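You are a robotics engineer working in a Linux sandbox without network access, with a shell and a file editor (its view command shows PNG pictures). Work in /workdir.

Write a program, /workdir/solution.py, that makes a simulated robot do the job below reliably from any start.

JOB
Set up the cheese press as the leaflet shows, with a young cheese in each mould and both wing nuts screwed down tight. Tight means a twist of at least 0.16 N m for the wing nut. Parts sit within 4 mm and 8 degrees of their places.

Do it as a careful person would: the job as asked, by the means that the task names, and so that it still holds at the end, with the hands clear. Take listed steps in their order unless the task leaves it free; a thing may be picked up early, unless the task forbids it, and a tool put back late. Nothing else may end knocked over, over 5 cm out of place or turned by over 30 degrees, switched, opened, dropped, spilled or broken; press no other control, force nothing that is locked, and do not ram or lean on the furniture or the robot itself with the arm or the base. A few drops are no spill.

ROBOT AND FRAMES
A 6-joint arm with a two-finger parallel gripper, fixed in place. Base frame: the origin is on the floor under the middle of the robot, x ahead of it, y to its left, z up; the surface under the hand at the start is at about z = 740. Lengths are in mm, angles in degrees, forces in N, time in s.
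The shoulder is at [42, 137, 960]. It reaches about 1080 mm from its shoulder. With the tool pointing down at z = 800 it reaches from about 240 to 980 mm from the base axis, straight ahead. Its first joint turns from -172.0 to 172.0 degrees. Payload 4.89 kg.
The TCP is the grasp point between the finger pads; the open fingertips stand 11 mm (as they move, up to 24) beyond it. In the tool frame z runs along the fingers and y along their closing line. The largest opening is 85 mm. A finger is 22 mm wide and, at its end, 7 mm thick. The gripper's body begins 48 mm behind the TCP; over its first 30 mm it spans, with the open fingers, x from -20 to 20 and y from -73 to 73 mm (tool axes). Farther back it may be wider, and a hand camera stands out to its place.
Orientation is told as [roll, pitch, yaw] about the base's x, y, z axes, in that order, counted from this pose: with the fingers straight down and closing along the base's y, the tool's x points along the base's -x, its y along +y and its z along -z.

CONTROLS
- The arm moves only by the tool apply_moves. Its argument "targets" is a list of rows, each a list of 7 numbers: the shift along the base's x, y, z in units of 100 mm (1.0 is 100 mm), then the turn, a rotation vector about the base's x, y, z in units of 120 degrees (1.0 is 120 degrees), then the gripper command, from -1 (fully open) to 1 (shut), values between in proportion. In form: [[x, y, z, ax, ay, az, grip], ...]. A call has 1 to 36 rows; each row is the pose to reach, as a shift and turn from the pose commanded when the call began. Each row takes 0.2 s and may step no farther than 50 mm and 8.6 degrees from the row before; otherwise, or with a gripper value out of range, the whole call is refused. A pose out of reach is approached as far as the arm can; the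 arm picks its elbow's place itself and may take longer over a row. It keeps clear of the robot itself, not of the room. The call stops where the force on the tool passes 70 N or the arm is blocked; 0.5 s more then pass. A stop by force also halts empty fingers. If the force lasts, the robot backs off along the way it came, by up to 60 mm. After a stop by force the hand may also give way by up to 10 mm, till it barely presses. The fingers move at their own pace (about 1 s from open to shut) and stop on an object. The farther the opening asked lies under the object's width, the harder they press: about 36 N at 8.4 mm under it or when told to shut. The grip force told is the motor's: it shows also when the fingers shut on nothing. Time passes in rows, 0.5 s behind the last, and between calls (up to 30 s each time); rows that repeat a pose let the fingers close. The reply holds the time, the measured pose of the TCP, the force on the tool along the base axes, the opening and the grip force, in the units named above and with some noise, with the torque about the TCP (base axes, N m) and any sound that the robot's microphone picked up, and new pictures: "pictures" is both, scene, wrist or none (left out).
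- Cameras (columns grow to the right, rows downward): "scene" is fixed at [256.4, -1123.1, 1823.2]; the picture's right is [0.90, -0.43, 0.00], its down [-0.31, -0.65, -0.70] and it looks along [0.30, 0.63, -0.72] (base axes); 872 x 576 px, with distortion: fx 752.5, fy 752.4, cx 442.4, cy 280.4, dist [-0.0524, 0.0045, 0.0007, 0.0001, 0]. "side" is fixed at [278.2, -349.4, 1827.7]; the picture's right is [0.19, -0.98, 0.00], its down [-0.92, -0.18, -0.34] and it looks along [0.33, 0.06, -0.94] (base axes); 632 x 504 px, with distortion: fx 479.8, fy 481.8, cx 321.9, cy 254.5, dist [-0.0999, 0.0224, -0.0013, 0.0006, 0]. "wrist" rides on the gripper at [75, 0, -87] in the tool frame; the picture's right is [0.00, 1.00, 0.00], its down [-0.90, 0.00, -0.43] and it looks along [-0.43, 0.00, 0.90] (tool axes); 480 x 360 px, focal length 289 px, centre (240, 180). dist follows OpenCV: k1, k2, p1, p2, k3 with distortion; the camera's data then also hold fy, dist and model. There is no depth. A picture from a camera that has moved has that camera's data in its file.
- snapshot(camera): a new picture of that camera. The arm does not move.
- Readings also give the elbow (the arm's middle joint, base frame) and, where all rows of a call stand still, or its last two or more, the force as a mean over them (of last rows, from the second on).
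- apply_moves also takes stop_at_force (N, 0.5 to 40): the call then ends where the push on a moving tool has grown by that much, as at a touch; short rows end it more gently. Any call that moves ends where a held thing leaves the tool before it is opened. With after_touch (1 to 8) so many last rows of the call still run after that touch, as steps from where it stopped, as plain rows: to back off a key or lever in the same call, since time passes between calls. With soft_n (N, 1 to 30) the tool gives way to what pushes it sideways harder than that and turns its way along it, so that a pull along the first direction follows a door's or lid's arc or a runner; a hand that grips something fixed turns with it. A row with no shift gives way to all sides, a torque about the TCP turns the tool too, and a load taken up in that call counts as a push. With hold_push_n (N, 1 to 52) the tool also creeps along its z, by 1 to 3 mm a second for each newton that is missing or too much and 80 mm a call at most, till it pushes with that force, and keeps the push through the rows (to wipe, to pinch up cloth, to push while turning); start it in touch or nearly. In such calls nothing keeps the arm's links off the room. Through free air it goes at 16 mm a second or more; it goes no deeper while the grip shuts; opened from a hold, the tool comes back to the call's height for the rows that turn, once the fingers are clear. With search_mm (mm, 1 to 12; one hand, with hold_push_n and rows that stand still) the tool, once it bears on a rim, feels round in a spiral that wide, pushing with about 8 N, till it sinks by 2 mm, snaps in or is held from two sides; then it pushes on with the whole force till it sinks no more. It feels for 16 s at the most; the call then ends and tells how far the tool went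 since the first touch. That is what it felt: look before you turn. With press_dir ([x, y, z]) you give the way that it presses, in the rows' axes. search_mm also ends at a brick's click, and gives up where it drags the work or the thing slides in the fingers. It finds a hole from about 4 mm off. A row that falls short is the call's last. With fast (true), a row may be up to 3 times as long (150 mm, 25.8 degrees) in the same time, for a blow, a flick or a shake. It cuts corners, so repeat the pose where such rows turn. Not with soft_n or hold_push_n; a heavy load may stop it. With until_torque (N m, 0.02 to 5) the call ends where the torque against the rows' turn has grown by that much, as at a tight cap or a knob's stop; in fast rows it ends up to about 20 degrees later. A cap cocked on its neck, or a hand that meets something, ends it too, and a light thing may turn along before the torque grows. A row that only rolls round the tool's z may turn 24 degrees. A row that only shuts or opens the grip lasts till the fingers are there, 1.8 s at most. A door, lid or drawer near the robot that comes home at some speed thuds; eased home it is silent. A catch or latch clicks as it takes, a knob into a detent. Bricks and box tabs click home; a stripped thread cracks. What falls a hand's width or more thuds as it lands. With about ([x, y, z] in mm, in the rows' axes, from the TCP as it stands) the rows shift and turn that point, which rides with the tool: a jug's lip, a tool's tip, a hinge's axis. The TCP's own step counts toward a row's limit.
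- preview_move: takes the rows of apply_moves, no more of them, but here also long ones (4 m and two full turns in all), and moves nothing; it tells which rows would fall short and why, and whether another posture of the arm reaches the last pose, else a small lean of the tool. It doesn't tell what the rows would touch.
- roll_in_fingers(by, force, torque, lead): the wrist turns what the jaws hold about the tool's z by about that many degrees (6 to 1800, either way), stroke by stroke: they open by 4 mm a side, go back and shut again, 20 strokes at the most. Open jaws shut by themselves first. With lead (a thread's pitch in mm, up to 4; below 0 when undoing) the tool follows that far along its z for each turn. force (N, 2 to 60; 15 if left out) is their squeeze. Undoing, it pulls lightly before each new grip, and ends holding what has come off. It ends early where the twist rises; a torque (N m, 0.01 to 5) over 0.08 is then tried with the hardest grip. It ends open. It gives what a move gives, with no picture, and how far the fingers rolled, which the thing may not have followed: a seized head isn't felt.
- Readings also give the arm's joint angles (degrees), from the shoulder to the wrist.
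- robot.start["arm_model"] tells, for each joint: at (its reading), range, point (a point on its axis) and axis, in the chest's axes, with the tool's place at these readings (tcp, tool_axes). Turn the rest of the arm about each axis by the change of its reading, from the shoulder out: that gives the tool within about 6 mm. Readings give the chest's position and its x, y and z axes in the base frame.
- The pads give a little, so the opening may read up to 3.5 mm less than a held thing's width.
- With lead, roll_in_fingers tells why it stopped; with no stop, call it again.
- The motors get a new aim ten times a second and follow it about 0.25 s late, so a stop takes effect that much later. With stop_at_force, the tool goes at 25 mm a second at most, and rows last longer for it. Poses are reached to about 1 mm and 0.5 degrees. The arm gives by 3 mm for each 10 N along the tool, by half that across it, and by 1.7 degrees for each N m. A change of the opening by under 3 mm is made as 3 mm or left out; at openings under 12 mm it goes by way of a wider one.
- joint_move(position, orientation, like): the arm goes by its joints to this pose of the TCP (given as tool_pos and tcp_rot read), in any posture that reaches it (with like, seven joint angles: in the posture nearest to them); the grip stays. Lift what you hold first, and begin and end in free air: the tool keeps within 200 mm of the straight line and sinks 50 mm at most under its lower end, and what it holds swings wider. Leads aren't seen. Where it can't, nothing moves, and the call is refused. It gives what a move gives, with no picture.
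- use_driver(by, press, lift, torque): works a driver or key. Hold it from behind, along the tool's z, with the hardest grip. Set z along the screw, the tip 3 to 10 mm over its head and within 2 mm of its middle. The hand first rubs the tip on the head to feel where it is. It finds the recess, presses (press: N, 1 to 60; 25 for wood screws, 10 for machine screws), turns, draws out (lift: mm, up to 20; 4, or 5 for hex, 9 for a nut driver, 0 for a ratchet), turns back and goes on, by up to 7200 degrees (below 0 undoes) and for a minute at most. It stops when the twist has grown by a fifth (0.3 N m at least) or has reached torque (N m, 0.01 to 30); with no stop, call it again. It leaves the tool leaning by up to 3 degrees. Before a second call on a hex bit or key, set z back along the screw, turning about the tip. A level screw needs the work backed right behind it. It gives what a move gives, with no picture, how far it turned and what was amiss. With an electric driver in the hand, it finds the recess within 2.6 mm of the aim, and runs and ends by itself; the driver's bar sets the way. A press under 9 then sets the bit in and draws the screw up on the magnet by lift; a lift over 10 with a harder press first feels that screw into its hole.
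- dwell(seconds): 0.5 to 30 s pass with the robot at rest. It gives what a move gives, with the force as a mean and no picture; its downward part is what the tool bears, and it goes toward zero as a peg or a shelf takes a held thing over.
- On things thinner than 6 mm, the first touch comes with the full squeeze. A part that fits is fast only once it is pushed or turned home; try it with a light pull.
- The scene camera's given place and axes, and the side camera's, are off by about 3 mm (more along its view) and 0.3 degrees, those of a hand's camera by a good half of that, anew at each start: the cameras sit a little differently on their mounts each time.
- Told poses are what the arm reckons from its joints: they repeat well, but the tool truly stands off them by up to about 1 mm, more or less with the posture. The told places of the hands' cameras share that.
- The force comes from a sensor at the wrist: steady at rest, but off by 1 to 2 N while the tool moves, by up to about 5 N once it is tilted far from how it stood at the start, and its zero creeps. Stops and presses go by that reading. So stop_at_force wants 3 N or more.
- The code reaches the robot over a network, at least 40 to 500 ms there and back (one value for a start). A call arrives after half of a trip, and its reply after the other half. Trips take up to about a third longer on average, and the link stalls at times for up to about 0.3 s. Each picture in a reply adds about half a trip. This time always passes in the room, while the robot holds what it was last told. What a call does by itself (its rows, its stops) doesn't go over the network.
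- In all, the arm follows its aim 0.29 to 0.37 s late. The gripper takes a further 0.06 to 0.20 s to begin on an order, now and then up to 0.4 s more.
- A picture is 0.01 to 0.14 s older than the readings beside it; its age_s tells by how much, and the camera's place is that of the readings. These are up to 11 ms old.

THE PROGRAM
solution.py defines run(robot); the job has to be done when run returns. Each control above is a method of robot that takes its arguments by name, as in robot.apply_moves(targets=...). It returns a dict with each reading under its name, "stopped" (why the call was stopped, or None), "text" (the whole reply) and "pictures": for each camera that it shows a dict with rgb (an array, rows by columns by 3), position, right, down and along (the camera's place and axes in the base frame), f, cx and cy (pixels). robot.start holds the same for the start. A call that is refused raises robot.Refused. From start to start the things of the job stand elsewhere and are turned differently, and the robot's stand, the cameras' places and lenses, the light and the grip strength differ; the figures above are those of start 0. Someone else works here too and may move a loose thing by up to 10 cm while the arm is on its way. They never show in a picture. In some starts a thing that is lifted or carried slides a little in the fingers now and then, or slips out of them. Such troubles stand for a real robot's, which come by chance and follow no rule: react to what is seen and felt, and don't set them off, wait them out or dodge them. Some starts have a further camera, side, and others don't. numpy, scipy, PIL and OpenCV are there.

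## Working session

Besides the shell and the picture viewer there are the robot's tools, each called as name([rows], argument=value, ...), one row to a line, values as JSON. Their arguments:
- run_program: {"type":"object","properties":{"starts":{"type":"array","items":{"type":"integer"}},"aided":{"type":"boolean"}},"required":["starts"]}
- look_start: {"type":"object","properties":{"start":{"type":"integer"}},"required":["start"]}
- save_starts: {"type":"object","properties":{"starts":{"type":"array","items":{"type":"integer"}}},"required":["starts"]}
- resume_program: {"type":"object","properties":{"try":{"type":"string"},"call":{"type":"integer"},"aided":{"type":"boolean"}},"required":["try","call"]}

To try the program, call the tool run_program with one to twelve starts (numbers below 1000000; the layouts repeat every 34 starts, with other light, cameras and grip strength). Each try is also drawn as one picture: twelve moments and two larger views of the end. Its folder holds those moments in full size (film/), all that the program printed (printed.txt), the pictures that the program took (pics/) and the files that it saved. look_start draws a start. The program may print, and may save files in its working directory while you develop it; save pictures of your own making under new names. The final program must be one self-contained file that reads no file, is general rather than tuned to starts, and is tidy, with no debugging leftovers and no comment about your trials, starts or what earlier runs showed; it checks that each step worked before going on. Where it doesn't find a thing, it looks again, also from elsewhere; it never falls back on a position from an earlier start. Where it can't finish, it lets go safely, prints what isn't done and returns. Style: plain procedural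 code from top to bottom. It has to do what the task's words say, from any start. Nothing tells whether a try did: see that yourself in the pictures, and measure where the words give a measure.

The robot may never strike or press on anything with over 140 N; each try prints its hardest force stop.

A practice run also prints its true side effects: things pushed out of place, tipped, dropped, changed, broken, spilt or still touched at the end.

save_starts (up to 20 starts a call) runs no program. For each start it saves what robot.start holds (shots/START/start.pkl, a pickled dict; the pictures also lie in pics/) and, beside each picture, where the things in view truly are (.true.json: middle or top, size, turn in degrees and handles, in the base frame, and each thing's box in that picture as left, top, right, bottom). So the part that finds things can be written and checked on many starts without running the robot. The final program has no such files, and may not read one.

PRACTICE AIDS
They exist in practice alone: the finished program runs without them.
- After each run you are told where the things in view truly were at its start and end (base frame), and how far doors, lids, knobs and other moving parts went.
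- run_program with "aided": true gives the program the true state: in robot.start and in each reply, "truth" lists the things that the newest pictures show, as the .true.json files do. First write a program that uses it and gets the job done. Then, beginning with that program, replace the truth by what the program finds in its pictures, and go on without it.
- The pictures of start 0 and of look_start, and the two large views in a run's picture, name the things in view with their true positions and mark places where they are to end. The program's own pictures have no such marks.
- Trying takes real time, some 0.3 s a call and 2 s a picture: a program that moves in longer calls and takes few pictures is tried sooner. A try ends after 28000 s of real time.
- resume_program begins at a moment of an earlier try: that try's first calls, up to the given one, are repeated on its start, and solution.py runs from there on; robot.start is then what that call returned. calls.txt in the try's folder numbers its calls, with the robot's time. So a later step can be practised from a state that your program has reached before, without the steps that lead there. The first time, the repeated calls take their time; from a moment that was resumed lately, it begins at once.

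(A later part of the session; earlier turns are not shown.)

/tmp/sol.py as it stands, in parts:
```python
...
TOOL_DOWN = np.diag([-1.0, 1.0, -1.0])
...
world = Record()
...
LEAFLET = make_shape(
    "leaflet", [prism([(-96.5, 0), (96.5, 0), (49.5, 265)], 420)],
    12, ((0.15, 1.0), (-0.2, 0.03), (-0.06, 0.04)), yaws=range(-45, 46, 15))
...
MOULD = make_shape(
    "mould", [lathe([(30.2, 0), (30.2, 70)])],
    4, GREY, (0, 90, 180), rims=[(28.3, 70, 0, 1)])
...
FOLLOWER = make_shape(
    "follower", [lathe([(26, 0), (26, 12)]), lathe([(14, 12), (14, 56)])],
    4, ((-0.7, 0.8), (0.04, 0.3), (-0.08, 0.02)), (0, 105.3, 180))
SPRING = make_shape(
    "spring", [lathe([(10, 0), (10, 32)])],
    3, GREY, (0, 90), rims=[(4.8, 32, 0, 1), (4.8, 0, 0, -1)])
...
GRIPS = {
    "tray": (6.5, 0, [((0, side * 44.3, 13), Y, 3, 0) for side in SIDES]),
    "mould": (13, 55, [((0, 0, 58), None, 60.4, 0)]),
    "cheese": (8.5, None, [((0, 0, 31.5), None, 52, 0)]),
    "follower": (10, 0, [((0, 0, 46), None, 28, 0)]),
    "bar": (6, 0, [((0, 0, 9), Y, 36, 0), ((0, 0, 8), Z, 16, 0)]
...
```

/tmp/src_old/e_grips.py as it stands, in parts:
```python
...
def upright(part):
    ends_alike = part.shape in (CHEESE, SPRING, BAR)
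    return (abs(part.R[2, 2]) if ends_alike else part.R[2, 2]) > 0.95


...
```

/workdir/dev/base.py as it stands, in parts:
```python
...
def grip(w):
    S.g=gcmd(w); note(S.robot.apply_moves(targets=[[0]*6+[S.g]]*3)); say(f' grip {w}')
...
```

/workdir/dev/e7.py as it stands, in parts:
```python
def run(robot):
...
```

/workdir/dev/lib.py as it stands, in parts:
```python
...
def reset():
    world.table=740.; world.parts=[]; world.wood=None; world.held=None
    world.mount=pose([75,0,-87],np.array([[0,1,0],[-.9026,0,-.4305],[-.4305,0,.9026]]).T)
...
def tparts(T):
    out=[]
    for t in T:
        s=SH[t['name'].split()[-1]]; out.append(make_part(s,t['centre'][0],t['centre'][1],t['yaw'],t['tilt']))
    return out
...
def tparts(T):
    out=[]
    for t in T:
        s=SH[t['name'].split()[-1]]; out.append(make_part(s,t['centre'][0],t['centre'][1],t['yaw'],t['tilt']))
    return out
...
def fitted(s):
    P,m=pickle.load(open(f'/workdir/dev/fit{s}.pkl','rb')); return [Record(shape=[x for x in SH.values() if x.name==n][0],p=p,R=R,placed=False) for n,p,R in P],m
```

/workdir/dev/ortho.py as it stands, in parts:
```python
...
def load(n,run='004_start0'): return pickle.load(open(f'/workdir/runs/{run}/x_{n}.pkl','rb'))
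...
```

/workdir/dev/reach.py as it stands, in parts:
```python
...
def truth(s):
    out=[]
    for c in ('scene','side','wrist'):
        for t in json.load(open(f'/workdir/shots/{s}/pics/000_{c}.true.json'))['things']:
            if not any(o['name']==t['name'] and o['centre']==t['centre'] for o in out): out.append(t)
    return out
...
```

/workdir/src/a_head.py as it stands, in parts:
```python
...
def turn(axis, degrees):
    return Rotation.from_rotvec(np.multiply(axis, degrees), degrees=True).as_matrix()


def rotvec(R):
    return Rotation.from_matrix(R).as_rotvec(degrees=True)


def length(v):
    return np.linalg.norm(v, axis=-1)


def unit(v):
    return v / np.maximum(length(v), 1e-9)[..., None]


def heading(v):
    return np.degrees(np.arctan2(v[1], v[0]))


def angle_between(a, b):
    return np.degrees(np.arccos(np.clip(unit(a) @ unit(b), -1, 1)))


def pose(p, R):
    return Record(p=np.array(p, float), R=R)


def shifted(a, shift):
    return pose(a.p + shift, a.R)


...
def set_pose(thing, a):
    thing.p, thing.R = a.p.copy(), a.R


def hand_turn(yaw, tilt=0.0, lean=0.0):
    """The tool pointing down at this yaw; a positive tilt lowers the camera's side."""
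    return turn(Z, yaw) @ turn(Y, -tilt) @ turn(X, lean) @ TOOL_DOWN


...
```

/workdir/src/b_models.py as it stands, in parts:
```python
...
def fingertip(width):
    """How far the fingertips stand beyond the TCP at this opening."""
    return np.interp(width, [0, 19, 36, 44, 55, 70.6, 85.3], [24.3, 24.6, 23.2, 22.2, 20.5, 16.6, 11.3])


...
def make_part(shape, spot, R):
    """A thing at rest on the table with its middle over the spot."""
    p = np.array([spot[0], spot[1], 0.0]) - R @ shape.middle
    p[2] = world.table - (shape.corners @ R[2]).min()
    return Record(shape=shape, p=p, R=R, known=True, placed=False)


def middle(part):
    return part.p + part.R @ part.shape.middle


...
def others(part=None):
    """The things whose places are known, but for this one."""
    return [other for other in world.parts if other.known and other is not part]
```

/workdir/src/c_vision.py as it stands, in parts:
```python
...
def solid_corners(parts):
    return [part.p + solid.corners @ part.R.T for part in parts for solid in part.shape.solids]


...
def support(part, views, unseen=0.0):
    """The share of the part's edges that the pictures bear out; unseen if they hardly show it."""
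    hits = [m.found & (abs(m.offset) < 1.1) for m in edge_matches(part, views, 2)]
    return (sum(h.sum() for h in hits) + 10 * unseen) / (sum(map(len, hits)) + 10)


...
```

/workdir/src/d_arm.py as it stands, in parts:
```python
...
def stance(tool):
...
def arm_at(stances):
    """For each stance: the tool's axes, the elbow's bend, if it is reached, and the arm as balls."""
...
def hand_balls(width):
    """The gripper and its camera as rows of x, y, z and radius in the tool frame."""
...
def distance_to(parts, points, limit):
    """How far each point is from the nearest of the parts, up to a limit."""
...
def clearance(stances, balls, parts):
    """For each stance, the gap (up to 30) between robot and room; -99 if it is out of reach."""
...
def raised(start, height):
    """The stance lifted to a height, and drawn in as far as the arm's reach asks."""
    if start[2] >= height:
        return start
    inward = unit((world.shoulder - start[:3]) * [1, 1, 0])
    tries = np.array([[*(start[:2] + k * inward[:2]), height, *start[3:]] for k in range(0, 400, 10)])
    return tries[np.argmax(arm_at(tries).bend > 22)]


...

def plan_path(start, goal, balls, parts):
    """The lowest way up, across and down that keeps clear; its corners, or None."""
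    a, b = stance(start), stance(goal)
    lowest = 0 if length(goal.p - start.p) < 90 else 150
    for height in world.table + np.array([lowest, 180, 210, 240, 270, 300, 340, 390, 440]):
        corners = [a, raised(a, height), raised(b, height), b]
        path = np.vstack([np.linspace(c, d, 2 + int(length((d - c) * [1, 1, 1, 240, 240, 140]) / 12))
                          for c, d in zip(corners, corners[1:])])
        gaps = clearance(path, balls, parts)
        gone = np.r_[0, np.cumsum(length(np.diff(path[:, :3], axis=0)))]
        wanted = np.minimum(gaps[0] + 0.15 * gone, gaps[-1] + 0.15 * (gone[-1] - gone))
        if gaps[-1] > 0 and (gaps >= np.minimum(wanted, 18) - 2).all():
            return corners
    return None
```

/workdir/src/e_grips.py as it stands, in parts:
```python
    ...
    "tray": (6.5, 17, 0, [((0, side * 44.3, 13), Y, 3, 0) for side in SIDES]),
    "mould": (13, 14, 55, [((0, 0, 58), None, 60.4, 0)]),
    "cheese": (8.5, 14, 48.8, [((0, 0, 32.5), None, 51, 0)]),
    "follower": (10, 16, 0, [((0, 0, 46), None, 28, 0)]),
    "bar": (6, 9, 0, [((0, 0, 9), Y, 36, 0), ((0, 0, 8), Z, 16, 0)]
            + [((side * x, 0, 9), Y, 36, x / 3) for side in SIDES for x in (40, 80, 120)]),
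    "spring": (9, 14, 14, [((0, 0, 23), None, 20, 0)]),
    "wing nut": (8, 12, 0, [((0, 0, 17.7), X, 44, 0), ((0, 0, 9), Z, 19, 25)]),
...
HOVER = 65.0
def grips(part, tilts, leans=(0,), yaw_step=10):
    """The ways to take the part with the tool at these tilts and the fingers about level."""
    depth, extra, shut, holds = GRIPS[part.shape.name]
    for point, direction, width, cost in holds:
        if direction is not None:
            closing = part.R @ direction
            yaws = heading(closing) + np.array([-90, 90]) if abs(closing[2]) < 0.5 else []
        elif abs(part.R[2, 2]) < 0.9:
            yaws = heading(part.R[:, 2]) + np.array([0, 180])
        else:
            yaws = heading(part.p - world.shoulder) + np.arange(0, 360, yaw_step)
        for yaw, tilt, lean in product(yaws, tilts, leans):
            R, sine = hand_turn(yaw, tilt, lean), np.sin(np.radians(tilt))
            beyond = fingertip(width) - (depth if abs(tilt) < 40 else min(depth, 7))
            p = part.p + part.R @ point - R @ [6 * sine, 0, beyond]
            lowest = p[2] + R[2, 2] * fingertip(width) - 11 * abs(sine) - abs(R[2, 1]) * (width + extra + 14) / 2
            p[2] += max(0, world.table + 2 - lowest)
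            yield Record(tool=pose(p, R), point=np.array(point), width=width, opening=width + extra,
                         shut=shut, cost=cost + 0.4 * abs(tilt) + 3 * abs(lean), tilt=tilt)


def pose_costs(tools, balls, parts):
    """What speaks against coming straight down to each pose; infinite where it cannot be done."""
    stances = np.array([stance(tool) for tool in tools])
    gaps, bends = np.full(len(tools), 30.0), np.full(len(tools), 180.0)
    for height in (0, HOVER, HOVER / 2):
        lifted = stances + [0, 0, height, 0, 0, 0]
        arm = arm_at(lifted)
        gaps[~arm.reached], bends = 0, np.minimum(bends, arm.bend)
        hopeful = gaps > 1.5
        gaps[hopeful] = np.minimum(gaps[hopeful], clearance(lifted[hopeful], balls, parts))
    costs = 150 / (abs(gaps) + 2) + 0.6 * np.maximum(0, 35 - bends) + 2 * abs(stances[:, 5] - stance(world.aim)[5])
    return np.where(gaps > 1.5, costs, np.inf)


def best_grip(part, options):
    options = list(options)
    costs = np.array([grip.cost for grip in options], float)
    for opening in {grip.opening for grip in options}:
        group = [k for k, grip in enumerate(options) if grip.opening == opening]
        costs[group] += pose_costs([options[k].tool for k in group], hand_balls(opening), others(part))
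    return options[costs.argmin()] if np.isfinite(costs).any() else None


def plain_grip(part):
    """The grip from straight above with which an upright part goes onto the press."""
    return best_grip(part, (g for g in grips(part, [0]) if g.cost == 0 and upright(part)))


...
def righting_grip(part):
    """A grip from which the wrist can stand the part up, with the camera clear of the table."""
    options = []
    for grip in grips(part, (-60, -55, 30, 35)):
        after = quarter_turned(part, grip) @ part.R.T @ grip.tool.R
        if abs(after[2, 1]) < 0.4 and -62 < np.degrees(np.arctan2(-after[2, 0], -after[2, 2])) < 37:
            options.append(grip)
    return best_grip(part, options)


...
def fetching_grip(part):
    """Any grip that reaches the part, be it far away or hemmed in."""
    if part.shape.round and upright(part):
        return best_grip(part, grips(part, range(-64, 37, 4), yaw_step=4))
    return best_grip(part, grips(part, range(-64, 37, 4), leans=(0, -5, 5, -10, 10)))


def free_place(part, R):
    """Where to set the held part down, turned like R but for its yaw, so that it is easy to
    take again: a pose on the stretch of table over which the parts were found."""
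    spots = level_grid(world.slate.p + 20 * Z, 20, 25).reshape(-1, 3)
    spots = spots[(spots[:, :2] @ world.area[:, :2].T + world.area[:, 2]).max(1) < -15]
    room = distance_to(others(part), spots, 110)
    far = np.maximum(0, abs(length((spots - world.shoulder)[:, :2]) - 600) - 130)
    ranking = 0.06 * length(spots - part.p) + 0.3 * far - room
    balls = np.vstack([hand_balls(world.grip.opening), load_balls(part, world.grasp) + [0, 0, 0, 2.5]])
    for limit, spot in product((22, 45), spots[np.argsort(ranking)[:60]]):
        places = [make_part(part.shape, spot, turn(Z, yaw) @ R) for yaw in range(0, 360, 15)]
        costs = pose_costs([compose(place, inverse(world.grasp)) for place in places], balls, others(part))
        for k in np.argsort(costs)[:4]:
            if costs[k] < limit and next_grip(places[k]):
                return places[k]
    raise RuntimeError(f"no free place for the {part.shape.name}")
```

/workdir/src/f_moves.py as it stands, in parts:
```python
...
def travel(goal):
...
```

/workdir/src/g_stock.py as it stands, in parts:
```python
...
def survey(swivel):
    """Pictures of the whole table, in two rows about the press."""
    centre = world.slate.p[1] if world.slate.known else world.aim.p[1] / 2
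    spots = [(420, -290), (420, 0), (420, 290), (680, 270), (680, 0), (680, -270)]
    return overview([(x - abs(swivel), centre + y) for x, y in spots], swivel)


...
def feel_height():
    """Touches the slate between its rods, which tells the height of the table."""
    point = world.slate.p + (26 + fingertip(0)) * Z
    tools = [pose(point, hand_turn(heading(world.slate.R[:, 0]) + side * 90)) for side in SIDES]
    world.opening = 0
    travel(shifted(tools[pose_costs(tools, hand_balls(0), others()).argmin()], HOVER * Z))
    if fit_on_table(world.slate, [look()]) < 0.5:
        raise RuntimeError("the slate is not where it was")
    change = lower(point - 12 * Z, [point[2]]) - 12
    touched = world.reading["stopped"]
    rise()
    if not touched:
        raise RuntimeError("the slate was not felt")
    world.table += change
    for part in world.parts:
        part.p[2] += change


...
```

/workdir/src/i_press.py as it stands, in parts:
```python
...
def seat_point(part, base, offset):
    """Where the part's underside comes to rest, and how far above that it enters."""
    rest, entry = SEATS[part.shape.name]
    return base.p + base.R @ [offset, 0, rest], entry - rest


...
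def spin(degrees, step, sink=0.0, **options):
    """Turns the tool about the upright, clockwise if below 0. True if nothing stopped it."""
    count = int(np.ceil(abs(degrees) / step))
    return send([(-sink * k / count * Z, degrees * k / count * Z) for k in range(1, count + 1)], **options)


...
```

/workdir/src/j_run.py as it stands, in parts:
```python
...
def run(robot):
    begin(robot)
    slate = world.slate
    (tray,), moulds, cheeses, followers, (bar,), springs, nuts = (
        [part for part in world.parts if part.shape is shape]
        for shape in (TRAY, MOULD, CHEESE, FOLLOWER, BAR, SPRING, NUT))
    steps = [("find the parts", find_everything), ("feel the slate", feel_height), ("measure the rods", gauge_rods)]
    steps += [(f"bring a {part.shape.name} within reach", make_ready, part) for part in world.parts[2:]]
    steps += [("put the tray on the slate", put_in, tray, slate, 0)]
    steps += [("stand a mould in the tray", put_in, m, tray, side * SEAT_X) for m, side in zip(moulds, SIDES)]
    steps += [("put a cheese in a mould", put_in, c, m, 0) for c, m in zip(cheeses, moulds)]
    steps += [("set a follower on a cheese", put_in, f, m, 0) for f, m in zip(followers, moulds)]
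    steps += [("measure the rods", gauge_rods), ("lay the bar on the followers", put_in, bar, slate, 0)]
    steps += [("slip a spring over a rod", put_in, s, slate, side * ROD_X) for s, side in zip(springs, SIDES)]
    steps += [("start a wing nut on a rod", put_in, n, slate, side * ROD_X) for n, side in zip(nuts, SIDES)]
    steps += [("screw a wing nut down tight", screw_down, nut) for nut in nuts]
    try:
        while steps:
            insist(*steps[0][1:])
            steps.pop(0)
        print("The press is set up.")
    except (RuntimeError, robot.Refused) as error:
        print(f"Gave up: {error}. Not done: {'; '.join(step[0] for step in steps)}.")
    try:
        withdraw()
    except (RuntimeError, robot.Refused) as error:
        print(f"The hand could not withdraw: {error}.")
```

```bash
cd /workdir/dev && python3 - <<'E'
s=open('lib.py').read()
s=s.replace("out.append(make_part(s,t['centre'][0],t['centre'][1],t['yaw'],t['tilt']))","out.append(make_part(s,t['centre'],turn(Z,t['yaw']+90*(s is LEAFLET))@turn(X,t['tilt'])))").replace("placed=False)","placed=False,known=True)")
open('lib.py','w').write(s)
E
cat > mock.py <<'E'
from lib import *
class Rob:
    class Refused(Exception): pass
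    def __init__(s,n):
        s.start=pickle.load(open(f'/workdir/shots/{n}/start.pkl','rb')); s.p=np.array(s.start['tool_pos'],float); s.R=Rotation.from_euler('xyz',s.start['tcp_rot'],degrees=True).as_matrix()@TOOL_DOWN; s.t=0; s.w=85; s.pics=0; s.calls=0
    def rd(s,stop=None):
        w=max(s.w,world.grip.width if s.w<world.grip.width<80 else 0)
        return dict(tool_pos=s.p,tcp_rot=Rotation.from_matrix(s.R@TOOL_DOWN).as_euler('xyz',degrees=True),opening=w,finger_force=5,stopped=stop,contact_force=[0,0,0],torque=[0,0,0])
    def apply_moves(s,targets,**k):
        T=np.array(targets); assert len(T)<=36; q,Q=s.p,s.R
        for r in T:
            p=s.p+r[:3]*100; R=turn(r[3:6]*120,1)@s.R; a=rotvec(R@Q.T)
            assert length(p-q)<=50,length(p-q)
            assert length(a)<=8.6 or (length(a)<=24 and abs(unit(a)@R[:,2])>.99),length(a)
            assert arm_at(stance(pose(p,R))[None]).reached[0],(p,np.degrees(stance(pose(p,R))[3:]))
            q,Q=p,R
        s.p,s.R=q,Q; s.w=(1-T[-1,6])*42.5; s.t+=.2*len(T)+.7; s.calls+=1
        return s.rd()
def mock(n):
    r=Rob(n); T=truth(n); log=[]
    def fe():
        P=tparts(T)
        if not any(p.shape is LEAFLET for p in P):
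            P.append(make_part(LEAFLET,[max(887,P[0].p[0]+270),P[0].p[1]-370],turn(Z,-8)))
            while distance_to([P[-1]],np.vstack(solid_corners(P[:-1])),50).min()<15: P[-1].p[0]+=10
        for w in world.parts:
            k=[i for i,p in enumerate(P) if p.shape is w.shape][0]; set_pose(w,P.pop(k)); w.known=True
        sol.survey(0)
        world.wall=np.vstack(solid_corners(others()))[:,0].max()+25
        world.area=ConvexHull([p.p[:2] for p in others() if p.shape is not LEAFLET]).equations
    def look(): r.pics+=1; return None
    def cs(part,base,off):
        part.p=seat_point(part,base,off)[0]; part.placed=True
    def ins(action,*a):
        t=time.time()
        try: action(*a)
        except RuntimeError as e:
            if action is sol.feel_height and 'felt' in str(e): return
            log.append(f'!!{action.__name__} {a[0].shape.name if a else ""}: {e}'); world.held=None
        if time.time()-t>8: log.append(f'[{time.time()-t:.0f}s]')
    def tk(part,grip):
        if grip and (grip.tilt or grip.cost or clearance(stance(grip.tool)[None],hand_balls(grip.opening),others(part))[0]<5): log.append(f'{part.shape.name[-4:]}:{grip.tilt}/c{grip.cost:.0f}/g{clearance(stance(grip.tool)[None],hand_balls(grip.opening),others(part))[0]:.0f}')
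        TK(part,grip)
    sol.find_everything=fe; sol.look=look; sol.fit=lambda *a,**k:1; sol.support=lambda *a,**k:1; sol.check_seated=cs; sol.insist=ins; sol.take=tk
    sol.start_thread=lambda: sol.spin(-240,20); sol.screw_down=lambda n:None; sol.print=lambda *a:None
    t=time.time(); sol.run(r); print(n,f'sim {r.t:.0f}s calls {r.calls} pics {r.pics} cpu {time.time()-t:.0f}',' '.join(log),flush=True)
TK=sol.take
for n in map(int,sys.argv[1:]): mock(n)
E
export OMP_NUM_THREADS=1 OPENBLAS_NUM_THREADS=1; timeout 500 python3 mock.py 0 1 13
```

```text
0 sim 468s calls 182 pics 84 cpu 3  nut:30/c12/g14  nut:12/c5/g13  nut:30/c12/g8
1 sim 74s calls 25 pics 17 cpu 15 ower:-56/c22/g7 !!make_ready follower: no free way for the arm  nut:30/c12/g11 !!make_ready wing nut: no free way for the arm !!make_ready wing nut: no free way for the arm !!put_in tray: no free way for the arm !!put_in mould: no free way for the arm !!put_in mould: no free way for the arm !!put_in cheese: no free way for the arm !!put_in cheese: no free way for the arm ower:-60/c24/g11 !!put_in follower: no free way for the arm !!put_in follower: no free way for the arm [10s] !!put_in bar: no free way for the arm !!put_in spring: no free way for the arm !!put_in spring: no free way for the arm  nut:30/c12/g11 !!put_in wing nut: no free way for the arm !!put_in wing nut: no free way for the arm
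13 sim 540s calls 213 pics 103 cpu 8 bar:20/c8/g18 ower:-40/c16/g23 !!make_ready follower: no free way for the arm !!make_ready spring: no way to grip the spring  nut:-24/c10/g16  nut:30/c12/g3 !!make_ready wing nut: no free way for the arm  nut:30/c12/g20 ower:36/c14/g26 bar:0/c13/g19 !!put_in spring: no way to grip the spring  nut:30/c12/g30
```

```bash
cd /workdir/dev && cat >> mock.py <<'E'
E
python3 - <<'E'
s=open('mock.py').read()
s=s.replace("TK=sol.take","""def why(st,b,parts):
    a=arm_at(st[None]); c=np.vstack([a.balls[0],st[:3]+b[:,:3]@a.R[0].T]); r=np.r_[a.radii,b[:,3]]
    if not a.reached[0]: return f'unreached bend {a.bend[0]:.0f} {np.degrees(st[3:]).round()}'
    L=[(c[:,2]-740-r+15*(r<8),'table'),(world.wall-c[:,0]-r,'wall')]+[(distance_to([o],c,90)-r,o.shape.name) for o in parts]
    d,n=min(L,key=lambda l:l[0].min()); return f'{d.min():.0f} {n} ball{d.argmin()}'
PP=sol.plan_path
def pp(start,goal,balls,parts):
    c=PP(start,goal,balls,parts)
    if c is None and os.environ.get('V'):
        a,b=stance(start),stance(goal); print('  from',a[:3].round(),np.degrees(a[3:]).round(),why(a,balls,parts),'to',b[:3].round(),np.degrees(b[3:]).round(),why(b,balls,parts))
        for h in 740+np.array([150,210,270,340,440]):
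            cs=[a,raised(a,h),raised(b,h),b]; path=np.vstack([np.linspace(c,d,20) for c,d in zip(cs,cs[1:])]); g=clearance(path,balls,parts); k=g.argmin(); print('     ',h,k,path[k,:3].round(),why(path[k],balls,parts))
        os.environ['V']=os.environ['V'][1:]
    return c
import os
sol.plan_path=pp
TK=sol.take""")
open('mock.py','w').write(s)
E
export OMP_NUM_THREADS=1 OPENBLAS_NUM_THREADS=1; V=11 timeout 500 python3 mock.py 1 | cut -c1-200; V=11 python3 mock.py 13 | cut -c1-200
```

```text
  from [899. 619. 830.] [ -52.  115. -162.] 7 slate ball18 to [562. 393. 825.] [ -52.  116. -161.] 30 slate ball0
      890 0 [899. 619. 830.] 7 slate ball18
      950 0 [899. 619. 830.] 7 slate ball18
      1010 0 [899. 619. 830.] 7 slate ball18
      1080 0 [899. 619. 830.] 7 slate ball18
      1180 0 [899. 619. 830.] 7 slate ball18
  from [899. 619. 830.] [ -52.  115. -162.] 7 slate ball18 to [661. 634. 832.] [  17.   65. -125.] 30 slate ball0
      890 0 [899. 619. 830.] 7 slate ball18
      950 0 [899. 619. 830.] 7 slate ball18
      1010 0 [899. 619. 830.] 7 slate ball18
      1080 0 [899. 619. 830.] 7 slate ball18
      1180 0 [899. 619. 830.] 7 slate ball18
1 sim 74s calls 25 pics 17 cpu 15 ower:-56/c22/g7 !!make_ready follower: no free way for the arm  nut:30/c12/g11 !!make_ready wing nut: no free way for the arm !!make_ready wing nut: no free way for t
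  from [895. 559. 831.] [ -39.   99. -169.] 28 slate ball22 to [771. 152. 826.] [ -32.  115. -146.] 14 slate ball94
      890 37 [784. 195. 890.] -10 slate ball92
      950 35 [797. 238. 950.] -4 slate ball207
      1010 55 [771. 152. 865.] 14 slate ball94
      1080 56 [771. 152. 866.] 14 slate ball94
      1180 57 [771. 152. 864.] 14 slate ball94
  from [567. 498. 797.] [-24. 109.  37.] 16 cheese ball78 to [811. 133. 787.] [49. 49. 30.] 16 mould ball92
      890 34 [747. 229. 890.] -6 slate ball62
      950 35 [760. 210. 950.] 10 slate ball42
      1010 58 [810. 133. 799.] 15 mould ball92
      1080 58 [809. 133. 803.] 15 mould ball90
      1180 58 [807. 132. 808.] 12 mould ball90
13 sim 540s calls 213 pics 103 cpu 11 bar:20/c8/g18 ower:-40/c16/g23 !!make_ready follower: no free way for the arm !!make_ready spring: no way to grip the spring  nut:-24/c10/g16  nut:30/c12/g3 !!mak
```

```bash
cd /workdir && python3 - <<'E'
def sub(f,a,b,n=1):
    s=open(f).read(); assert a in s,(f,a); open(f,'w').write(s.replace(a,b,n))
f='src/d_arm.py'
s=open(f).read(); i=s.index('def plan_path')
open(f,'w').write(s[:i]+'''def plan_path(start, goal, balls, parts):
    """The corners of a low way up, across and down that keeps well clear, or None."""
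    a, b = stance(start), stance(goal)
    lowest = 0 if length(goal.p - start.p) < 90 else 150
    best, least = None, np.inf
    for height in world.table + np.array([lowest, 180, 210, 240, 270, 300, 340, 390, 440]):
        corners = [a, raised(a, height), raised(b, height), b]
        path = np.vstack([np.linspace(c, d, 2 + int(length((d - c) * [1, 1, 1, 240, 240, 140]) / 10))
                          for c, d in zip(corners, corners[1:])])
        gaps = clearance(path, balls, parts)
        gone = np.r_[0, np.cumsum(length(np.diff(path[:, :3], axis=0)))]
        wanted = np.minimum(np.minimum(gaps[0] + 0.15 * gone, gaps[-1] + 0.15 * (gone[-1] - gone)), 20)
        lack = (wanted - gaps).max()
        if gaps[-1] > 0 and gaps.min() > min(gaps[0], gaps[-1], 10) - 2.5 and lack < least - 2:
            best, least = corners, lack
        if least < 2:
            break
    return best


''')
sub(f,'''range(0, 400, 10)])
    return tries[np.argmax(arm_at(tries).bend > 22)]''','''range(0, 400, 4)])
    return tries[np.argmax(arm_at(tries).bend > min(22, arm_at(start[None]).bend[0]))]''')
f='src/e_grips.py'
sub(f,'''        return best_grip(part, grips(part, range(-64, 37, 4), yaw_step=4))
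''','''        return best_grip(part, grips(part, [*range(-70, -40, 2), *range(-40, 37, 5)], yaw_step=2.5))
''')
sub(f,'''            p[2] += max(0, world.table + 2 - lowest)''','''            p[2] += max(2 * (tilt < -60), world.table + 2 - lowest)''')
sub(f,'far = np.maximum(0, abs(length((spots - world.shoulder)[:, :2]) - 600) - 130)','far = np.maximum(0, abs(length((spots - world.shoulder)[:, :2]) - 570) - 130)')
E
cd dev; export OMP_NUM_THREADS=1 OPENBLAS_NUM_THREADS=1; (V=1 timeout 570 python3 mock.py $(seq 0 2 33) > /tmp/m0.txt 2>&1 &) ; sleep 1; V=1 timeout 560 python3 mock.py $(seq 1 2 33) > /tmp/m1.txt 2>&1; sleep 10; cat /tmp/m0.txt /tmp/m1.txt | cut -c1-330
```

```text
0 sim 468s calls 182 pics 84 cpu 4  nut:30/c12/g14  nut:12/c5/g13  nut:30/c12/g8
2 sim 481s calls 191 pics 89 cpu 7 eese:15/c6/g30  nut:30/c12/g6  nut:30/c12/g20
4 sim 481s calls 191 pics 89 cpu 7 ower:-25/c10/g26  nut:35/c14/g20  nut:30/c12/g8
  from [ 680.  -70. 1130.] [  0.  90. -19.] 30 slate ball0 to [731. 200. 855.] [  -0.   90. -174.] unreached bend 85 [  -0.   90. -174.]
      890 39 [731. 200. 890.] unreached bend 83 [  -0.   90. -174.]
      950 39 [731. 200. 950.] unreached bend 79 [  -0.   90. -174.]
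      1010 39 [ 731.  200. 1010.] unreached bend 73 [  -0.   90. -174.]
      1080 39 [ 731.  200. 1080.] unreached bend 65 [  -0.   90. -174.]
      1180 39 [ 731.  200. 1180.] unreached bend 48 [  -0.   90. -174.]
6 sim 481s calls 196 pics 93 cpu 6 !!feel_height : no free way for the arm ring:15/c6/g28  nut:30/c12/g12  nut:30/c12/g4 bar:0/c0/g4  nut:8/c3/g5
8 sim 487s calls 190 pics 89 cpu 5  nut:-28/c11/g20  nut:30/c12/g7  nut:24/c10/g13  nut:30/c12/g11
10 sim 461s calls 178 pics 84 cpu 6 ould:-10/c4/g30  nut:30/c12/g20  nut:30/c12/g19
12 sim 448s calls 172 pics 79 cpu 6  nut:30/c12/g20  nut:30/c12/g20 bar:0/c0/g3
14 sim 445s calls 170 pics 79 cpu 6  nut:30/c12/g5  nut:30/c12/g19
16 sim 472s calls 187 pics 88 cpu 9 !!feel_height : no free way for the arm ould:-20/c8/g30  nut:30/c12/g4  nut:30/c12/g12 bar:0/c0/g3
18 sim 530s calls 205 pics 94 cpu 10 ould:-20/c8/g30 ower:-62/c25/g9  nut:24/c10/g15  nut:30/c12/g11  nut:35/c14/g5 bar:0/c0/g4
20 sim 464s calls 181 pics 84 cpu 7 ower:30/c12/g26  nut:30/c12/g13  nut:30/c12/g11
22 sim 486s calls 191 pics 91 cpu 13 bar:24/c10/g19 !!make_ready follower: no way to grip the follower ring:30/c12/g28  nut:-4/c2/g12  nut:30/c12/g18  nut:30/c12/g3 !!put_in follower: no way to grip the follower
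24 sim 460s calls 180 pics 84 cpu 7  nut:35/c14/g4  nut:30/c12/g20
26 sim 483s calls 189 pics 89 cpu 6 eese:-15/c6/g25  nut:30/c12/g20  nut:30/c12/g20
28 sim 509s calls 202 pics 95 cpu 9 bar:24/c10/g18 ower:10/c4/g30  nut:30/c12/g20  nut:30/c12/g20
30 sim 513s calls 200 pics 93 cpu 11 !!feel_height : no free way for the arm ould:-50/c20/g5 ower:-20/c8/g25  nut:30/c12/g3  nut:30/c12/g4
32 sim 458s calls 180 pics 84 cpu 7  nut:30/c12/g20  nut:-12/c5/g19  nut:30/c12/g11
1 sim 480s calls 190 pics 89 cpu 7 ower:-58/c23/g10  nut:30/c12/g11  nut:30/c12/g20
3 sim 458s calls 180 pics 84 cpu 5 ould:30/c12/g25  nut:30/c12/g20  nut:30/c12/g4
5 sim 489s calls 192 pics 89 cpu 6  nut:30/c12/g15  nut:30/c12/g20
7 sim 481s calls 190 pics 89 cpu 8  nut:30/c12/g18  nut:-4/c2/g14  nut:30/c12/g11
9 sim 510s calls 201 pics 94 cpu 10 eese:-30/c12/g28 ring:-10/c4/g29  nut:30/c12/g20  nut:30/c12/g2
11 sim 487s calls 191 pics 89 cpu 12 ould:30/c12/g9  nut:35/c14/g19  nut:30/c12/g12 ring:15/c6/g23
13 sim 573s calls 224 pics 105 cpu 10 bar:20/c8/g18 ower:-40/c16/g23 ring:-52/c21/g4  nut:-24/c10/g16  nut:30/c12/g13  nut:30/c12/g20  nut:12/c5/g20
15 sim 491s calls 192 pics 89 cpu 8 ower:-25/c10/g30  nut:30/c12/g16  nut:30/c12/g20
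  from [ 680.  -94. 1130.] [  0.  90. -21.] 30 slate ball0 to [792. 176. 855.] [  -0.   90. -179.] unreached bend 73 [  -0.   90. -179.]
      890 39 [792. 176. 890.] unreached bend 71 [  -0.   90. -179.]
      950 39 [792. 176. 950.] unreached bend 67 [  -0.   90. -179.]
      1010 39 [ 792.  176. 1010.] unreached bend 61 [  -0.   90. -179.]
      1080 39 [ 792.  176. 1080.] unreached bend 51 [  -0.   90. -179.]
      1180 39 [ 792.  176. 1180.] unreached bend 30 [  -0.   90. -179.]
17 sim 492s calls 190 pics 89 cpu 9 !!feel_height : no free way for the arm bar:-52/c47/g9  nut:30/c12/g9  nut:30/c12/g20
19 sim 477s calls 190 pics 89 cpu 9 eese:-46/c18/g24  nut:30/c12/g2  nut:30/c12/g3
21 sim 489s calls 192 pics 89 cpu 9 ower:20/c8/g24  nut:-32/c13/g16  nut:30/c12/g6  nut:30/c12/g20
23 sim 488s calls 190 pics 89 cpu 9 eese:-20/c8/g30  nut:30/c12/g20  nut:30/c12/g12
25 sim 512s calls 199 pics 94 cpu 10 ould:-25/c10/g30 ring:-10/c4/g24  nut:30/c12/g20 ring:-15/c6/g28  nut:30/c12/g20
27 sim 483s calls 195 pics 93 cpu 6 !!feel_height : no free way for the arm ower:-25/c10/g27  nut:30/c12/g20  nut:-32/c13/g20  nut:30/c12/g4
29 sim 504s calls 200 pics 94 cpu 7 !!feel_height : no free way for the arm bar:0/c30/g18 eese:-15/c6/g30  nut:30/c12/g20  nut:30/c12/g20
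31 sim 518s calls 203 pics 94 cpu 8 ower:-62/c25/g14  nut:-32/c13/g5  nut:30/c12/g20  nut:35/c14/g7
33 sim 438s calls 170 pics 79 cpu 6  nut:-55/c22/g16  nut:30/c12/g20
```

```bash
cd /workdir/dev && cat > t8.py <<'E'
from lib import *
reset(); world.shoulder=np.array([60,0,960.]); world.aim=pose([500,0,1000],hand_turn(0)); world.wall=1250
def why(st,b,parts):
    a=arm_at(st[None]); c=np.vstack([a.balls[0],st[:3]+b[:,:3]@a.R[0].T]); r=np.r_[a.radii,b[:,3]]
    L=[(c[:,2]-740-r+15*(r<8),'table')]+[(distance_to([o],c,90)-r,o.shape.name) for o in parts]
    d,n=min(L,key=lambda l:l[0].min()); return f'{d.min():.1f} {n} ball{d.argmin()} bend {a.bend[0]:.0f} st {np.degrees(st[3:]).round()}'
for n,sh in((22,FOLLOWER),(13,SPRING),(30,MOULD),(1,FOLLOWER),(18,FOLLOWER),(11,MOULD)):
    world.parts=tparts([t for t in truth(n) if 'leaf' not in t['name']]); p=max([q for q in world.parts if q.shape is sh],key=lambda q:length((q.p-world.shoulder)[:2]))
    print(n,sh.name,p.p,world.parts[0].p,heading(world.parts[0].R[:,0]),[(q.shape.name,q.p[:2].round().tolist()) for q in world.parts if 0<length(q.p-p.p)<260])
    _,_,_,((pt,_,w,_),)=GRIPS[sh.name]
    for depth,up,leans in((7,0,[0]),(7,3,[0]),(3,3,[0]),(7,0,[-10,10]),(7,0,[-20,20])):
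        G=[]
        for yaw,tilt,lean in product(heading(p.p-world.shoulder)+np.arange(0,360,3),[*range(-76,-10,2),*range(10,40,3)],leans):
            if (tilt<0)!=(np.cos(np.radians(yaw-heading(p.p-world.shoulder)))<0): continue
            R=hand_turn(yaw,tilt,lean); G.append((pose(p.p+pt+up*Z-R[:,2]*(fingertip(w)-depth),R),tilt,yaw-heading(p.p-world.shoulder),lean))
        S=np.array([stance(g[0]) for g in G]); idx=np.where(arm_at(S).reached)[0]; c=clearance(S[idx],hand_balls(w+12),others(p)); k=idx[c.argmax()]
        print('   ',depth,up,leans,len(idx),(c>3).sum(),why(S[k],hand_balls(w+12),others(p)),np.round(G[k][1:]))
E
python3 t8.py
```

```text
22 follower [995. 516. 740.] [807. 244. 740.] -92.99999999999999 [('bar', [939.0, 303.0]), ('wing nut', [790.0, 481.0])]
    7 0 [0] 145 0 2.6 slate ball16 bend 6 st [-50.  51. 153.] [-60. 210.   0.]
    7 3 [0] 151 0 2.6 slate ball16 bend 7 st [-50.  51. 153.] [-60. 210.   0.]
    3 3 [0] 169 0 2.4 slate ball29 bend 13 st [-48.  52. 151.] [-58. 210.   0.]
    7 0 [-10, 10] 332 0 2.8 slate ball29 bend 7 st [-51.  52. 159.] [-60. 198. -10.]
    7 0 [-20, 20] 456 1 3.4 slate ball22 bend 27 st [ -60.   86. -170.] [-58. 153. -20.]
13 spring [908. 644. 740.] [778. 348. 740.] -84.0 [('mould', [739.0, 571.0]), ('follower', [903.0, 561.0]), ('wing nut', [742.0, 665.0])]
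    7 0 [0] 150 1 3.1 slate ball19 bend 18 st [ -55.  101. -172.] [-56. 162.   0.]
    7 3 [0] 153 1 3.1 slate ball19 bend 19 st [ -55.  101. -172.] [-56. 162.   0.]
    3 3 [0] 176 3 6.2 slate ball19 bend 22 st [ -55.  101. -172.] [-56. 162.   0.]
    7 0 [-10, 10] 342 7 6.4 slate ball19 bend 21 st [ -54.   98. -167.] [-54. 153. -10.]
    7 0 [-20, 20] 473 28 7.5 follower ball66 bend 25 st [-53.  90. 164.] [-50. 198.  20.]
30 mould [996. 499. 740.] [781. 267. 740.] -85.0 [('cheese', [832.0, 460.0]), ('follower', [951.0, 361.0]), ('wing nut', [954.0, 250.0])]
    7 0 [0] 188 7 6.0 slate ball15 bend 19 st [-43.  65. 156.] [-48. 201.   0.]
    7 3 [0] 193 7 6.1 slate ball15 bend 20 st [-43.  65. 156.] [-48. 201.   0.]
    3 3 [0] 218 6 7.9 slate ball30 bend 8 st [-36.  66. 151.] [-42. 204.   0.]
    7 0 [-10, 10] 423 14 6.5 slate ball15 bend 7 st [-37.  66. 162.] [-42. 189. -10.]
    7 0 [-20, 20] 572 7 5.2 slate ball15 bend 15 st [-40.  65. 133.] [-42. 231.  20.]
1 follower [910. 620. 740.] [773. 294. 740.] -87.0 [('cheese', [816.0, 503.0]), ('spring', [762.0, 586.0])]
    7 0 [0] 311 7 10.9 slate ball18 bend 9 st [ -52.  116. -161.] [-56. 147.   0.]
    7 3 [0] 314 8 11.1 mould ball21 bend 9 st [ -54.  117. -162.] [-58. 147.   0.]
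    3 3 [0] 339 11 12.8 slate ball18 bend 14 st [ -52.  116. -161.] [-56. 147.   0.]
    7 0 [-10, 10] 668 11 11.7 slate ball18 bend 9 st [ -52.  116. -168.] [-56. 159.  10.]
    7 0 [-20, 20] 857 6 10.9 slate ball18 bend 9 st [ -52.  116. -147.] [-54. 123. -20.]
18 follower [923. 600. 740.] [739. 376. 740.] -91.0 [('mould', [734.0, 660.0]), ('bar', [839.0, 365.0]), ('wing nut', [953.0, 354.0])]
    7 0 [0] 322 12 9.3 slate ball22 bend 27 st [ -59.  105. -171.] [-60. 159.   0.]
    7 3 [0] 324 12 9.3 slate ball22 bend 28 st [ -59.  105. -171.] [-60. 159.   0.]
    3 3 [0] 351 26 12.4 slate ball21 bend 30 st [ -59.  105. -171.] [-60. 159.   0.]
    7 0 [-10, 10] 692 13 8.6 slate ball21 bend 27 st [ -59.  106. -165.] [-60. 147. -10.]
    7 0 [-20, 20] 881 10 7.9 slate ball21 bend 27 st [ -59.  106. -159.] [-58. 135. -20.]
11 mould [918. 571. 740.] [734. 266. 740.] -92.0 [('spring', [725.0, 443.0]), ('wing nut', [824.0, 522.0])]
    7 0 [0] 560 63 19.1 slate ball18 bend 7 st [ -52.  126. -155.] [-60. 138.   0.]
    7 3 [0] 562 69 19.2 slate ball23 bend 6 st [-25.  73. 148.] [-30. 204.   0.]
    3 3 [0] 585 89 23.3 slate ball22 bend 9 st [-26.  78. -23.] [28. 15.  0.]
    7 0 [-10, 10] 1190 135 18.1 slate ball18 bend 8 st [ -50.  126. -148.] [-58. 126. -10.]
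    7 0 [-20, 20] 1463 166 19.5 slate ball22 bend 7 st [-27.  83. -58.] [ 19.  54. -20.]
```

```bash
cd /workdir && python3 - <<'E'
def sub(f,a,b,n=1):
    s=open(f).read(); assert a in s,(f,a); open(f,'w').write(s.replace(a,b,n))
f='src/e_grips.py'
sub(f,'''        for yaw, tilt, lean in product(yaws, tilts, leans):
''','''        spot = part.p + part.R @ point
        for yaw, tilt, lean in product(yaws, tilts, leans):
''')
sub(f,'''            p = part.p + part.R @ point - R @ [6 * sine, 0, beyond]
''','''            p = spot - R @ [6 * sine * (spot[2] < world.table + 20), 0, beyond]
''')
sub(f,'max(2 * (tilt < -60), world.table + 2 - lowest)','max(0, world.table + 2 - lowest)')
sub(f,'hopeful = gaps > 1.5','hopeful = gaps > 0.5')
sub(f,'np.where(gaps > 1.5, costs','np.where(gaps > 0.5, costs')
sub(f,'''def best_grip(part, options):''','''def best_grip(part, options, limit=np.inf):''')
sub(f,'if np.isfinite(costs).any() else None','if (costs < limit).any() else None')
sub(f,'''if g.cost == 0 and upright(part)))''','''if g.cost == 0 and upright(part)), 55)''')
sub(f,'''            options.append(grip)
    return best_grip(part, options)''','''            options.append(grip)
    return best_grip(part, options, 42 + min((grip.cost for grip in options), default=0) - 12)''')
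sub(f,'42 + min((grip.cost for grip in options), default=0) - 12','27 + min((grip.cost for grip in options), default=0)')
sub(f,'yaw_step=2.5','yaw_step=2')
f='src/g_stock.py'
sub(f,'''tools = [pose(point, hand_turn(''','''tools = [pose(point + HOVER * Z, hand_turn(''')
sub(f,'''travel(shifted(tools[pose_costs(tools, hand_balls(0), others()).argmin()], HOVER * Z))''','''travel(tools[pose_costs(tools, hand_balls(0), others()).argmin()])''')
f='src/j_run.py'
sub(f,'''("feel the slate", feel_height), ("measure the rods", gauge_rods)]''','''("feel the slate", feel_height), ("measure the rods", gauge_rods)]''')
E
cd dev; export OMP_NUM_THREADS=1 OPENBLAS_NUM_THREADS=1; (V=1 timeout 570 python3 mock.py $(seq 0 2 33) > /tmp/m0.txt 2>&1 &) ; sleep 1; V=1 timeout 560 python3 mock.py $(seq 1 2 33) > /tmp/m1.txt 2>&1; sleep 10; cat /tmp/m0.txt /tmp/m1.txt | cut -c1-330 | sed 's/calls.*cpu//'
```

```text
0 sim 461s  5  nut:30/c12/g14  nut:12/c5/g13  nut:30/c12/g10
2 sim 480s  6 eese:-15/c6/g30  nut:30/c12/g6  nut:30/c12/g20
4 sim 474s  6 ower:-25/c10/g30  nut:35/c14/g20  nut:30/c12/g8
6 sim 488s  6 ring:-15/c6/g28  nut:30/c12/g12  nut:30/c12/g4 bar:0/c0/g4  nut:8/c3/g5
8 sim 490s  5  nut:12/c20/g19  nut:30/c12/g7  nut:24/c10/g13  nut:30/c12/g11
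10 sim 462s  6 ould:-10/c4/g30  nut:30/c12/g20  nut:30/c12/g19
12 sim 442s  4  nut:30/c12/g20  nut:30/c12/g20 bar:0/c0/g3
14 sim 463s  4  nut:30/c12/g20  nut:30/c12/g19
16 sim 478s  6 ould:-20/c8/g30  nut:30/c12/g4  nut:30/c12/g12 bar:0/c0/g3
18 sim 551s  8 ould:-15/c6/g30 ower:-60/c24/g10  nut:24/c10/g15  nut:30/c12/g11  nut:30/c12/g8 bar:0/c0/g4
20 sim 466s  5 ower:-30/c12/g27  nut:30/c12/g13  nut:30/c12/g11
22 sim 556s  10 bar:-24/c10/g19 ower:-60/c24/g3 ring:30/c12/g27  nut:-4/c2/g12  nut:30/c12/g12  nut:30/c12/g11
24 sim 461s  5  nut:30/c12/g20  nut:30/c12/g20
26 sim 483s  6 eese:-15/c6/g30  nut:30/c12/g20  nut:30/c12/g20
28 sim 529s  7 bar:-24/c10/g18 ower:-10/c4/g30  nut:30/c12/g20  nut:30/c12/g20
30 sim 538s  8 ould:-50/c20/g5 ower:-20/c8/g25  nut:-20/c8/g4  nut:30/c12/g20  nut:30/c12/g20
32 sim 452s  5  nut:30/c12/g20  nut:-12/c5/g19  nut:30/c12/g11
1 sim 498s  6 ower:-62/c25/g3  nut:30/c12/g20  nut:30/c12/g20
3 sim 478s  6 ould:-30/c12/g24  nut:30/c12/g20  nut:-4/c2/g19  nut:30/c12/g20
5 sim 491s  5  nut:30/c12/g15  nut:30/c12/g20
7 sim 473s  5  nut:30/c12/g18  nut:-4/c2/g14  nut:30/c12/g11
9 sim 511s  7 eese:30/c12/g29 ring:10/c4/g28  nut:30/c12/g20  nut:30/c12/g17
11 sim 485s  9 ould:-48/c19/g11  nut:35/c14/g19  nut:30/c12/g12 ring:15/c6/g24
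13 sim 566s  10 bar:-20/c8/g18 ower:35/c14/g14 ring:-52/c21/g4  nut:-24/c10/g16  nut:30/c12/g13  nut:30/c12/g20  nut:12/c5/g20
15 sim 484s  6 ower:-25/c10/g30  nut:30/c12/g16  nut:30/c12/g20
17 sim 503s  6 bar:-52/c47/g9  nut:30/c12/g9  nut:30/c12/g20
19 sim 500s  8 eese:-46/c18/g21  nut:30/c12/g9  nut:-4/c2/g16  nut:30/c12/g7
21 sim 491s  7 ower:-20/c8/g24  nut:-32/c13/g16  nut:30/c12/g6  nut:30/c12/g20
23 sim 480s  7 eese:-20/c8/g30  nut:30/c12/g20  nut:30/c12/g15
25 sim 511s  10 ould:-25/c10/g29 ring:-10/c4/g15  nut:30/c12/g20 ring:-15/c6/g28  nut:30/c12/g20
27 sim 517s  7 ower:-20/c8/g30  nut:30/c12/g14  nut:-32/c13/g20  nut:30/c12/g4
29 sim 511s  6 bar:0/c30/g18 eese:15/c6/g30  nut:30/c12/g20  nut:30/c12/g20
31 sim 509s  6 ower:-60/c24/g15  nut:-32/c13/g5  nut:30/c12/g20  nut:35/c14/g7
33 sim 441s  4  nut:30/c12/g7  nut:30/c12/g20
```

```bash
cd /workdir && python3 - <<'E'
def sub(f,a,b,n=1):
    s=open(f).read(); assert a in s,(f,a); open(f,'w').write(s.replace(a,b,n))
f='src/e_grips.py'
sub(f,'[((0, 0, 58), None, 60.4, 0)]','[((0, 0, 58 + up), None, 60.4, up) for up in (0, 4)]')
sub(f,'[((0, 0, 46), None, 28, 0)]','[((0, 0, 46 + up), None, 28, up) for up in (0, 4)]')
sub(f,'[((0, 0, 23), None, 20, 0)]','[((0, 0, 23 + up), None, 20, up) for up in (0, 4)]')
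E
cat > dev/debug.py <<'E'


# ================================================================ development only
import pickle as _pk, time as _time, traceback as _tb
_D = Record(log=None, looks=[], truth=None, calls=0, t0=_time.process_time())
def _say(*a):
    if _D.log is None: _D.log = open("log.txt", "w")
    _D.log.write(" ".join(map(str, a)) + "\n"); _D.log.flush()
def _r(v, n=1): return np.round(np.asarray(v, float), n).tolist()
def _true(part):
    c = [t for t in (_D.truth or []) if t["name"].split()[-1] == part.shape.name.split()[-1]]
    if not c: return ""
    t = min(c, key=lambda t: length(np.array(t["centre"]) - middle(part)))
    e = f"err {_r(middle(part) - t['centre'])} tilt {angle_between(part.R[:, 2], Z):.1f}/{t['tilt']}"
    if not part.shape.round: e += f" dyaw {(heading(part.R[:, 0]) - t['yaw'] + 90) % 180 - 90:.1f}"
    return e
class _Spy:
    def __init__(s, r): s.r, s.start, s.Refused = r, r.start, r.Refused
    def __getattr__(s, name):
        def call(**k):
            r = getattr(s.r, name)(**k); _D.calls += 1
            if name == "snapshot":
                _D.truth = r.get("truth")
                _D.looks.append(dict(call=_D.calls, tool=(world.tool.p, world.tool.R), width=world.width, truth=_D.truth, table=world.table,
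                    mount=(world.mount.p, world.mount.R), held=[p is world.held for p in world.parts], f=r["pictures"]["wrist"]["f"],
                    parts=[(p.shape.name, p.p.copy(), p.R, p.known, p.placed) for p in world.parts]))
                _pk.dump(_D.looks, open("looks.pkl", "wb")); _say(f"    {_D.calls} LOOK {len(_D.looks) - 1}")
            else:
                extra = [l for l in r["text"].split("\n") if l.split(":")[0] not in ("time_s", "tool_pos", "tcp_rot", "contact_force", "mean force", "torque", "opening", "finger_force", "joint angles", "elbow", "chest position", "chest axes", "joints allow a turn about the tool's z of", "truth")]
                _say(f"    {_D.calls} t{r['time_s']} n{len(k.get('targets', []))}", *[f"{a[:5]}={b}" for a, b in k.items() if a != "targets"], r["tool_pos"], r["tcp_rot"], "F", r["contact_force"], "T", r["torque"][2], "w", r["opening"], r["finger_force"], " | ".join(extra)[:230])
            return r
        return call
def _wrap(name, show):
    f = globals()[name]
    def g(*a, **k):
        out = f(*a, **k); _say(" ", name, show(out, *a, **k)); return out
    globals()[name] = g
def _trace(name):
    f = globals()[name]
    def g(*a, **k):
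        _say(name, *[x.shape.name if hasattr(x, "known") else f"tilt{x.tilt} c{x.cost:.0f}" if hasattr(x, "tilt") else "" for x in a], f"cpu {_time.process_time() - _D.t0:.0f}")
        try: return f(*a, **k)
        except RuntimeError as e:
            _say("!!", name, e); raise
    globals()[name] = g
_fit, _detect = fit, detect
def fit(part, views, leeway, *a, **k):
    m, R = middle(part), part.R; s = _fit(part, views, leeway, *a, **k)
    if any(part is p for p in world.parts):
        _say(f"  fit {part.shape.name} v{len(views)} {list(leeway)} s={s:.2f} moved {_r(middle(part) - m)} {_r(rotvec(part.R @ R.T))} at {_r(part.p)}", _true(part))
    return s
_wrap("detect", lambda out, shape, *a, **k: f"{shape.name} {[(_r(p.p), round(heading(p.R[:, 0])), round(angle_between(p.R[:, 2], Z))) for p in out]}")
_wrap("gauge_rods", lambda out: f"mount {_r(world.mount.p, 2)} {_r(rotvec(world.mount.R), 2)} table {world.table:.1f} wall {world.wall:.0f}")
_wrap("check_grasp", lambda out, v: f"support {support(world.held, [v]):.2f}/{world.grasp_support:.2f} grasp {_r(world.grasp.p)} {_true(world.held)}")
_wrap("check_base", lambda out, b, v: f"slate support {support(world.slate, [v], 1):.2f}")
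_wrap("lower", lambda out, *a, **k: f"short {out:.1f}")
_wrap("start_thread", lambda out: out)
_wrap("cheese_shows", lambda out, *a: out)
for _n in "put_in take put_down insert screw_down recover search_table find_everything feel_height check_seated".split(): _trace(_n)
_run = run
def run(robot):
    try: _run(_Spy(robot))
    except Exception:
        print(_tb.format_exc()[-900:])
    print(f"sim {world.reading['time_s']} cpu {_time.process_time() - _D.t0:.0f}")
E
cat > dev/build.sh <<'E'
#!/bin/bash
cd /workdir; cat src/[a-y]_*.py > solution.py; [ "$1" = d ] && cat dev/debug.py >> solution.py; [ -n "$2" ] && cat "$2" >> solution.py; python3 -m pyflakes solution.py 2>/dev/null; python3 -c "import ast;ast.parse(open('solution.py').read())"; wc -l solution.py
E
chmod +x dev/build.sh; dev/build.sh d; cd dev; OMP_NUM_THREADS=1 python3 mock.py 1 22 13 30
```

```text
1389 solution.py
1 sim 498s calls 200 pics 94 cpu 6 ower:-62/c25/g3  nut:30/c12/g20  nut:30/c12/g20
22 sim 556s calls 221 pics 105 cpu 11 bar:-24/c10/g19 ower:-60/c24/g3 ring:30/c12/g27  nut:-4/c2/g12  nut:30/c12/g12  nut:30/c12/g11
13 sim 566s calls 224 pics 105 cpu 12 bar:-20/c8/g18 ower:35/c14/g14 ring:-52/c25/g5  nut:-24/c10/g16  nut:30/c12/g13  nut:30/c12/g20  nut:12/c5/g20
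30 sim 538s calls 213 pics 99 cpu 12 ould:-50/c20/g5 ower:-20/c8/g25  nut:-20/c8/g4  nut:30/c12/g20  nut:30/c12/g20
```

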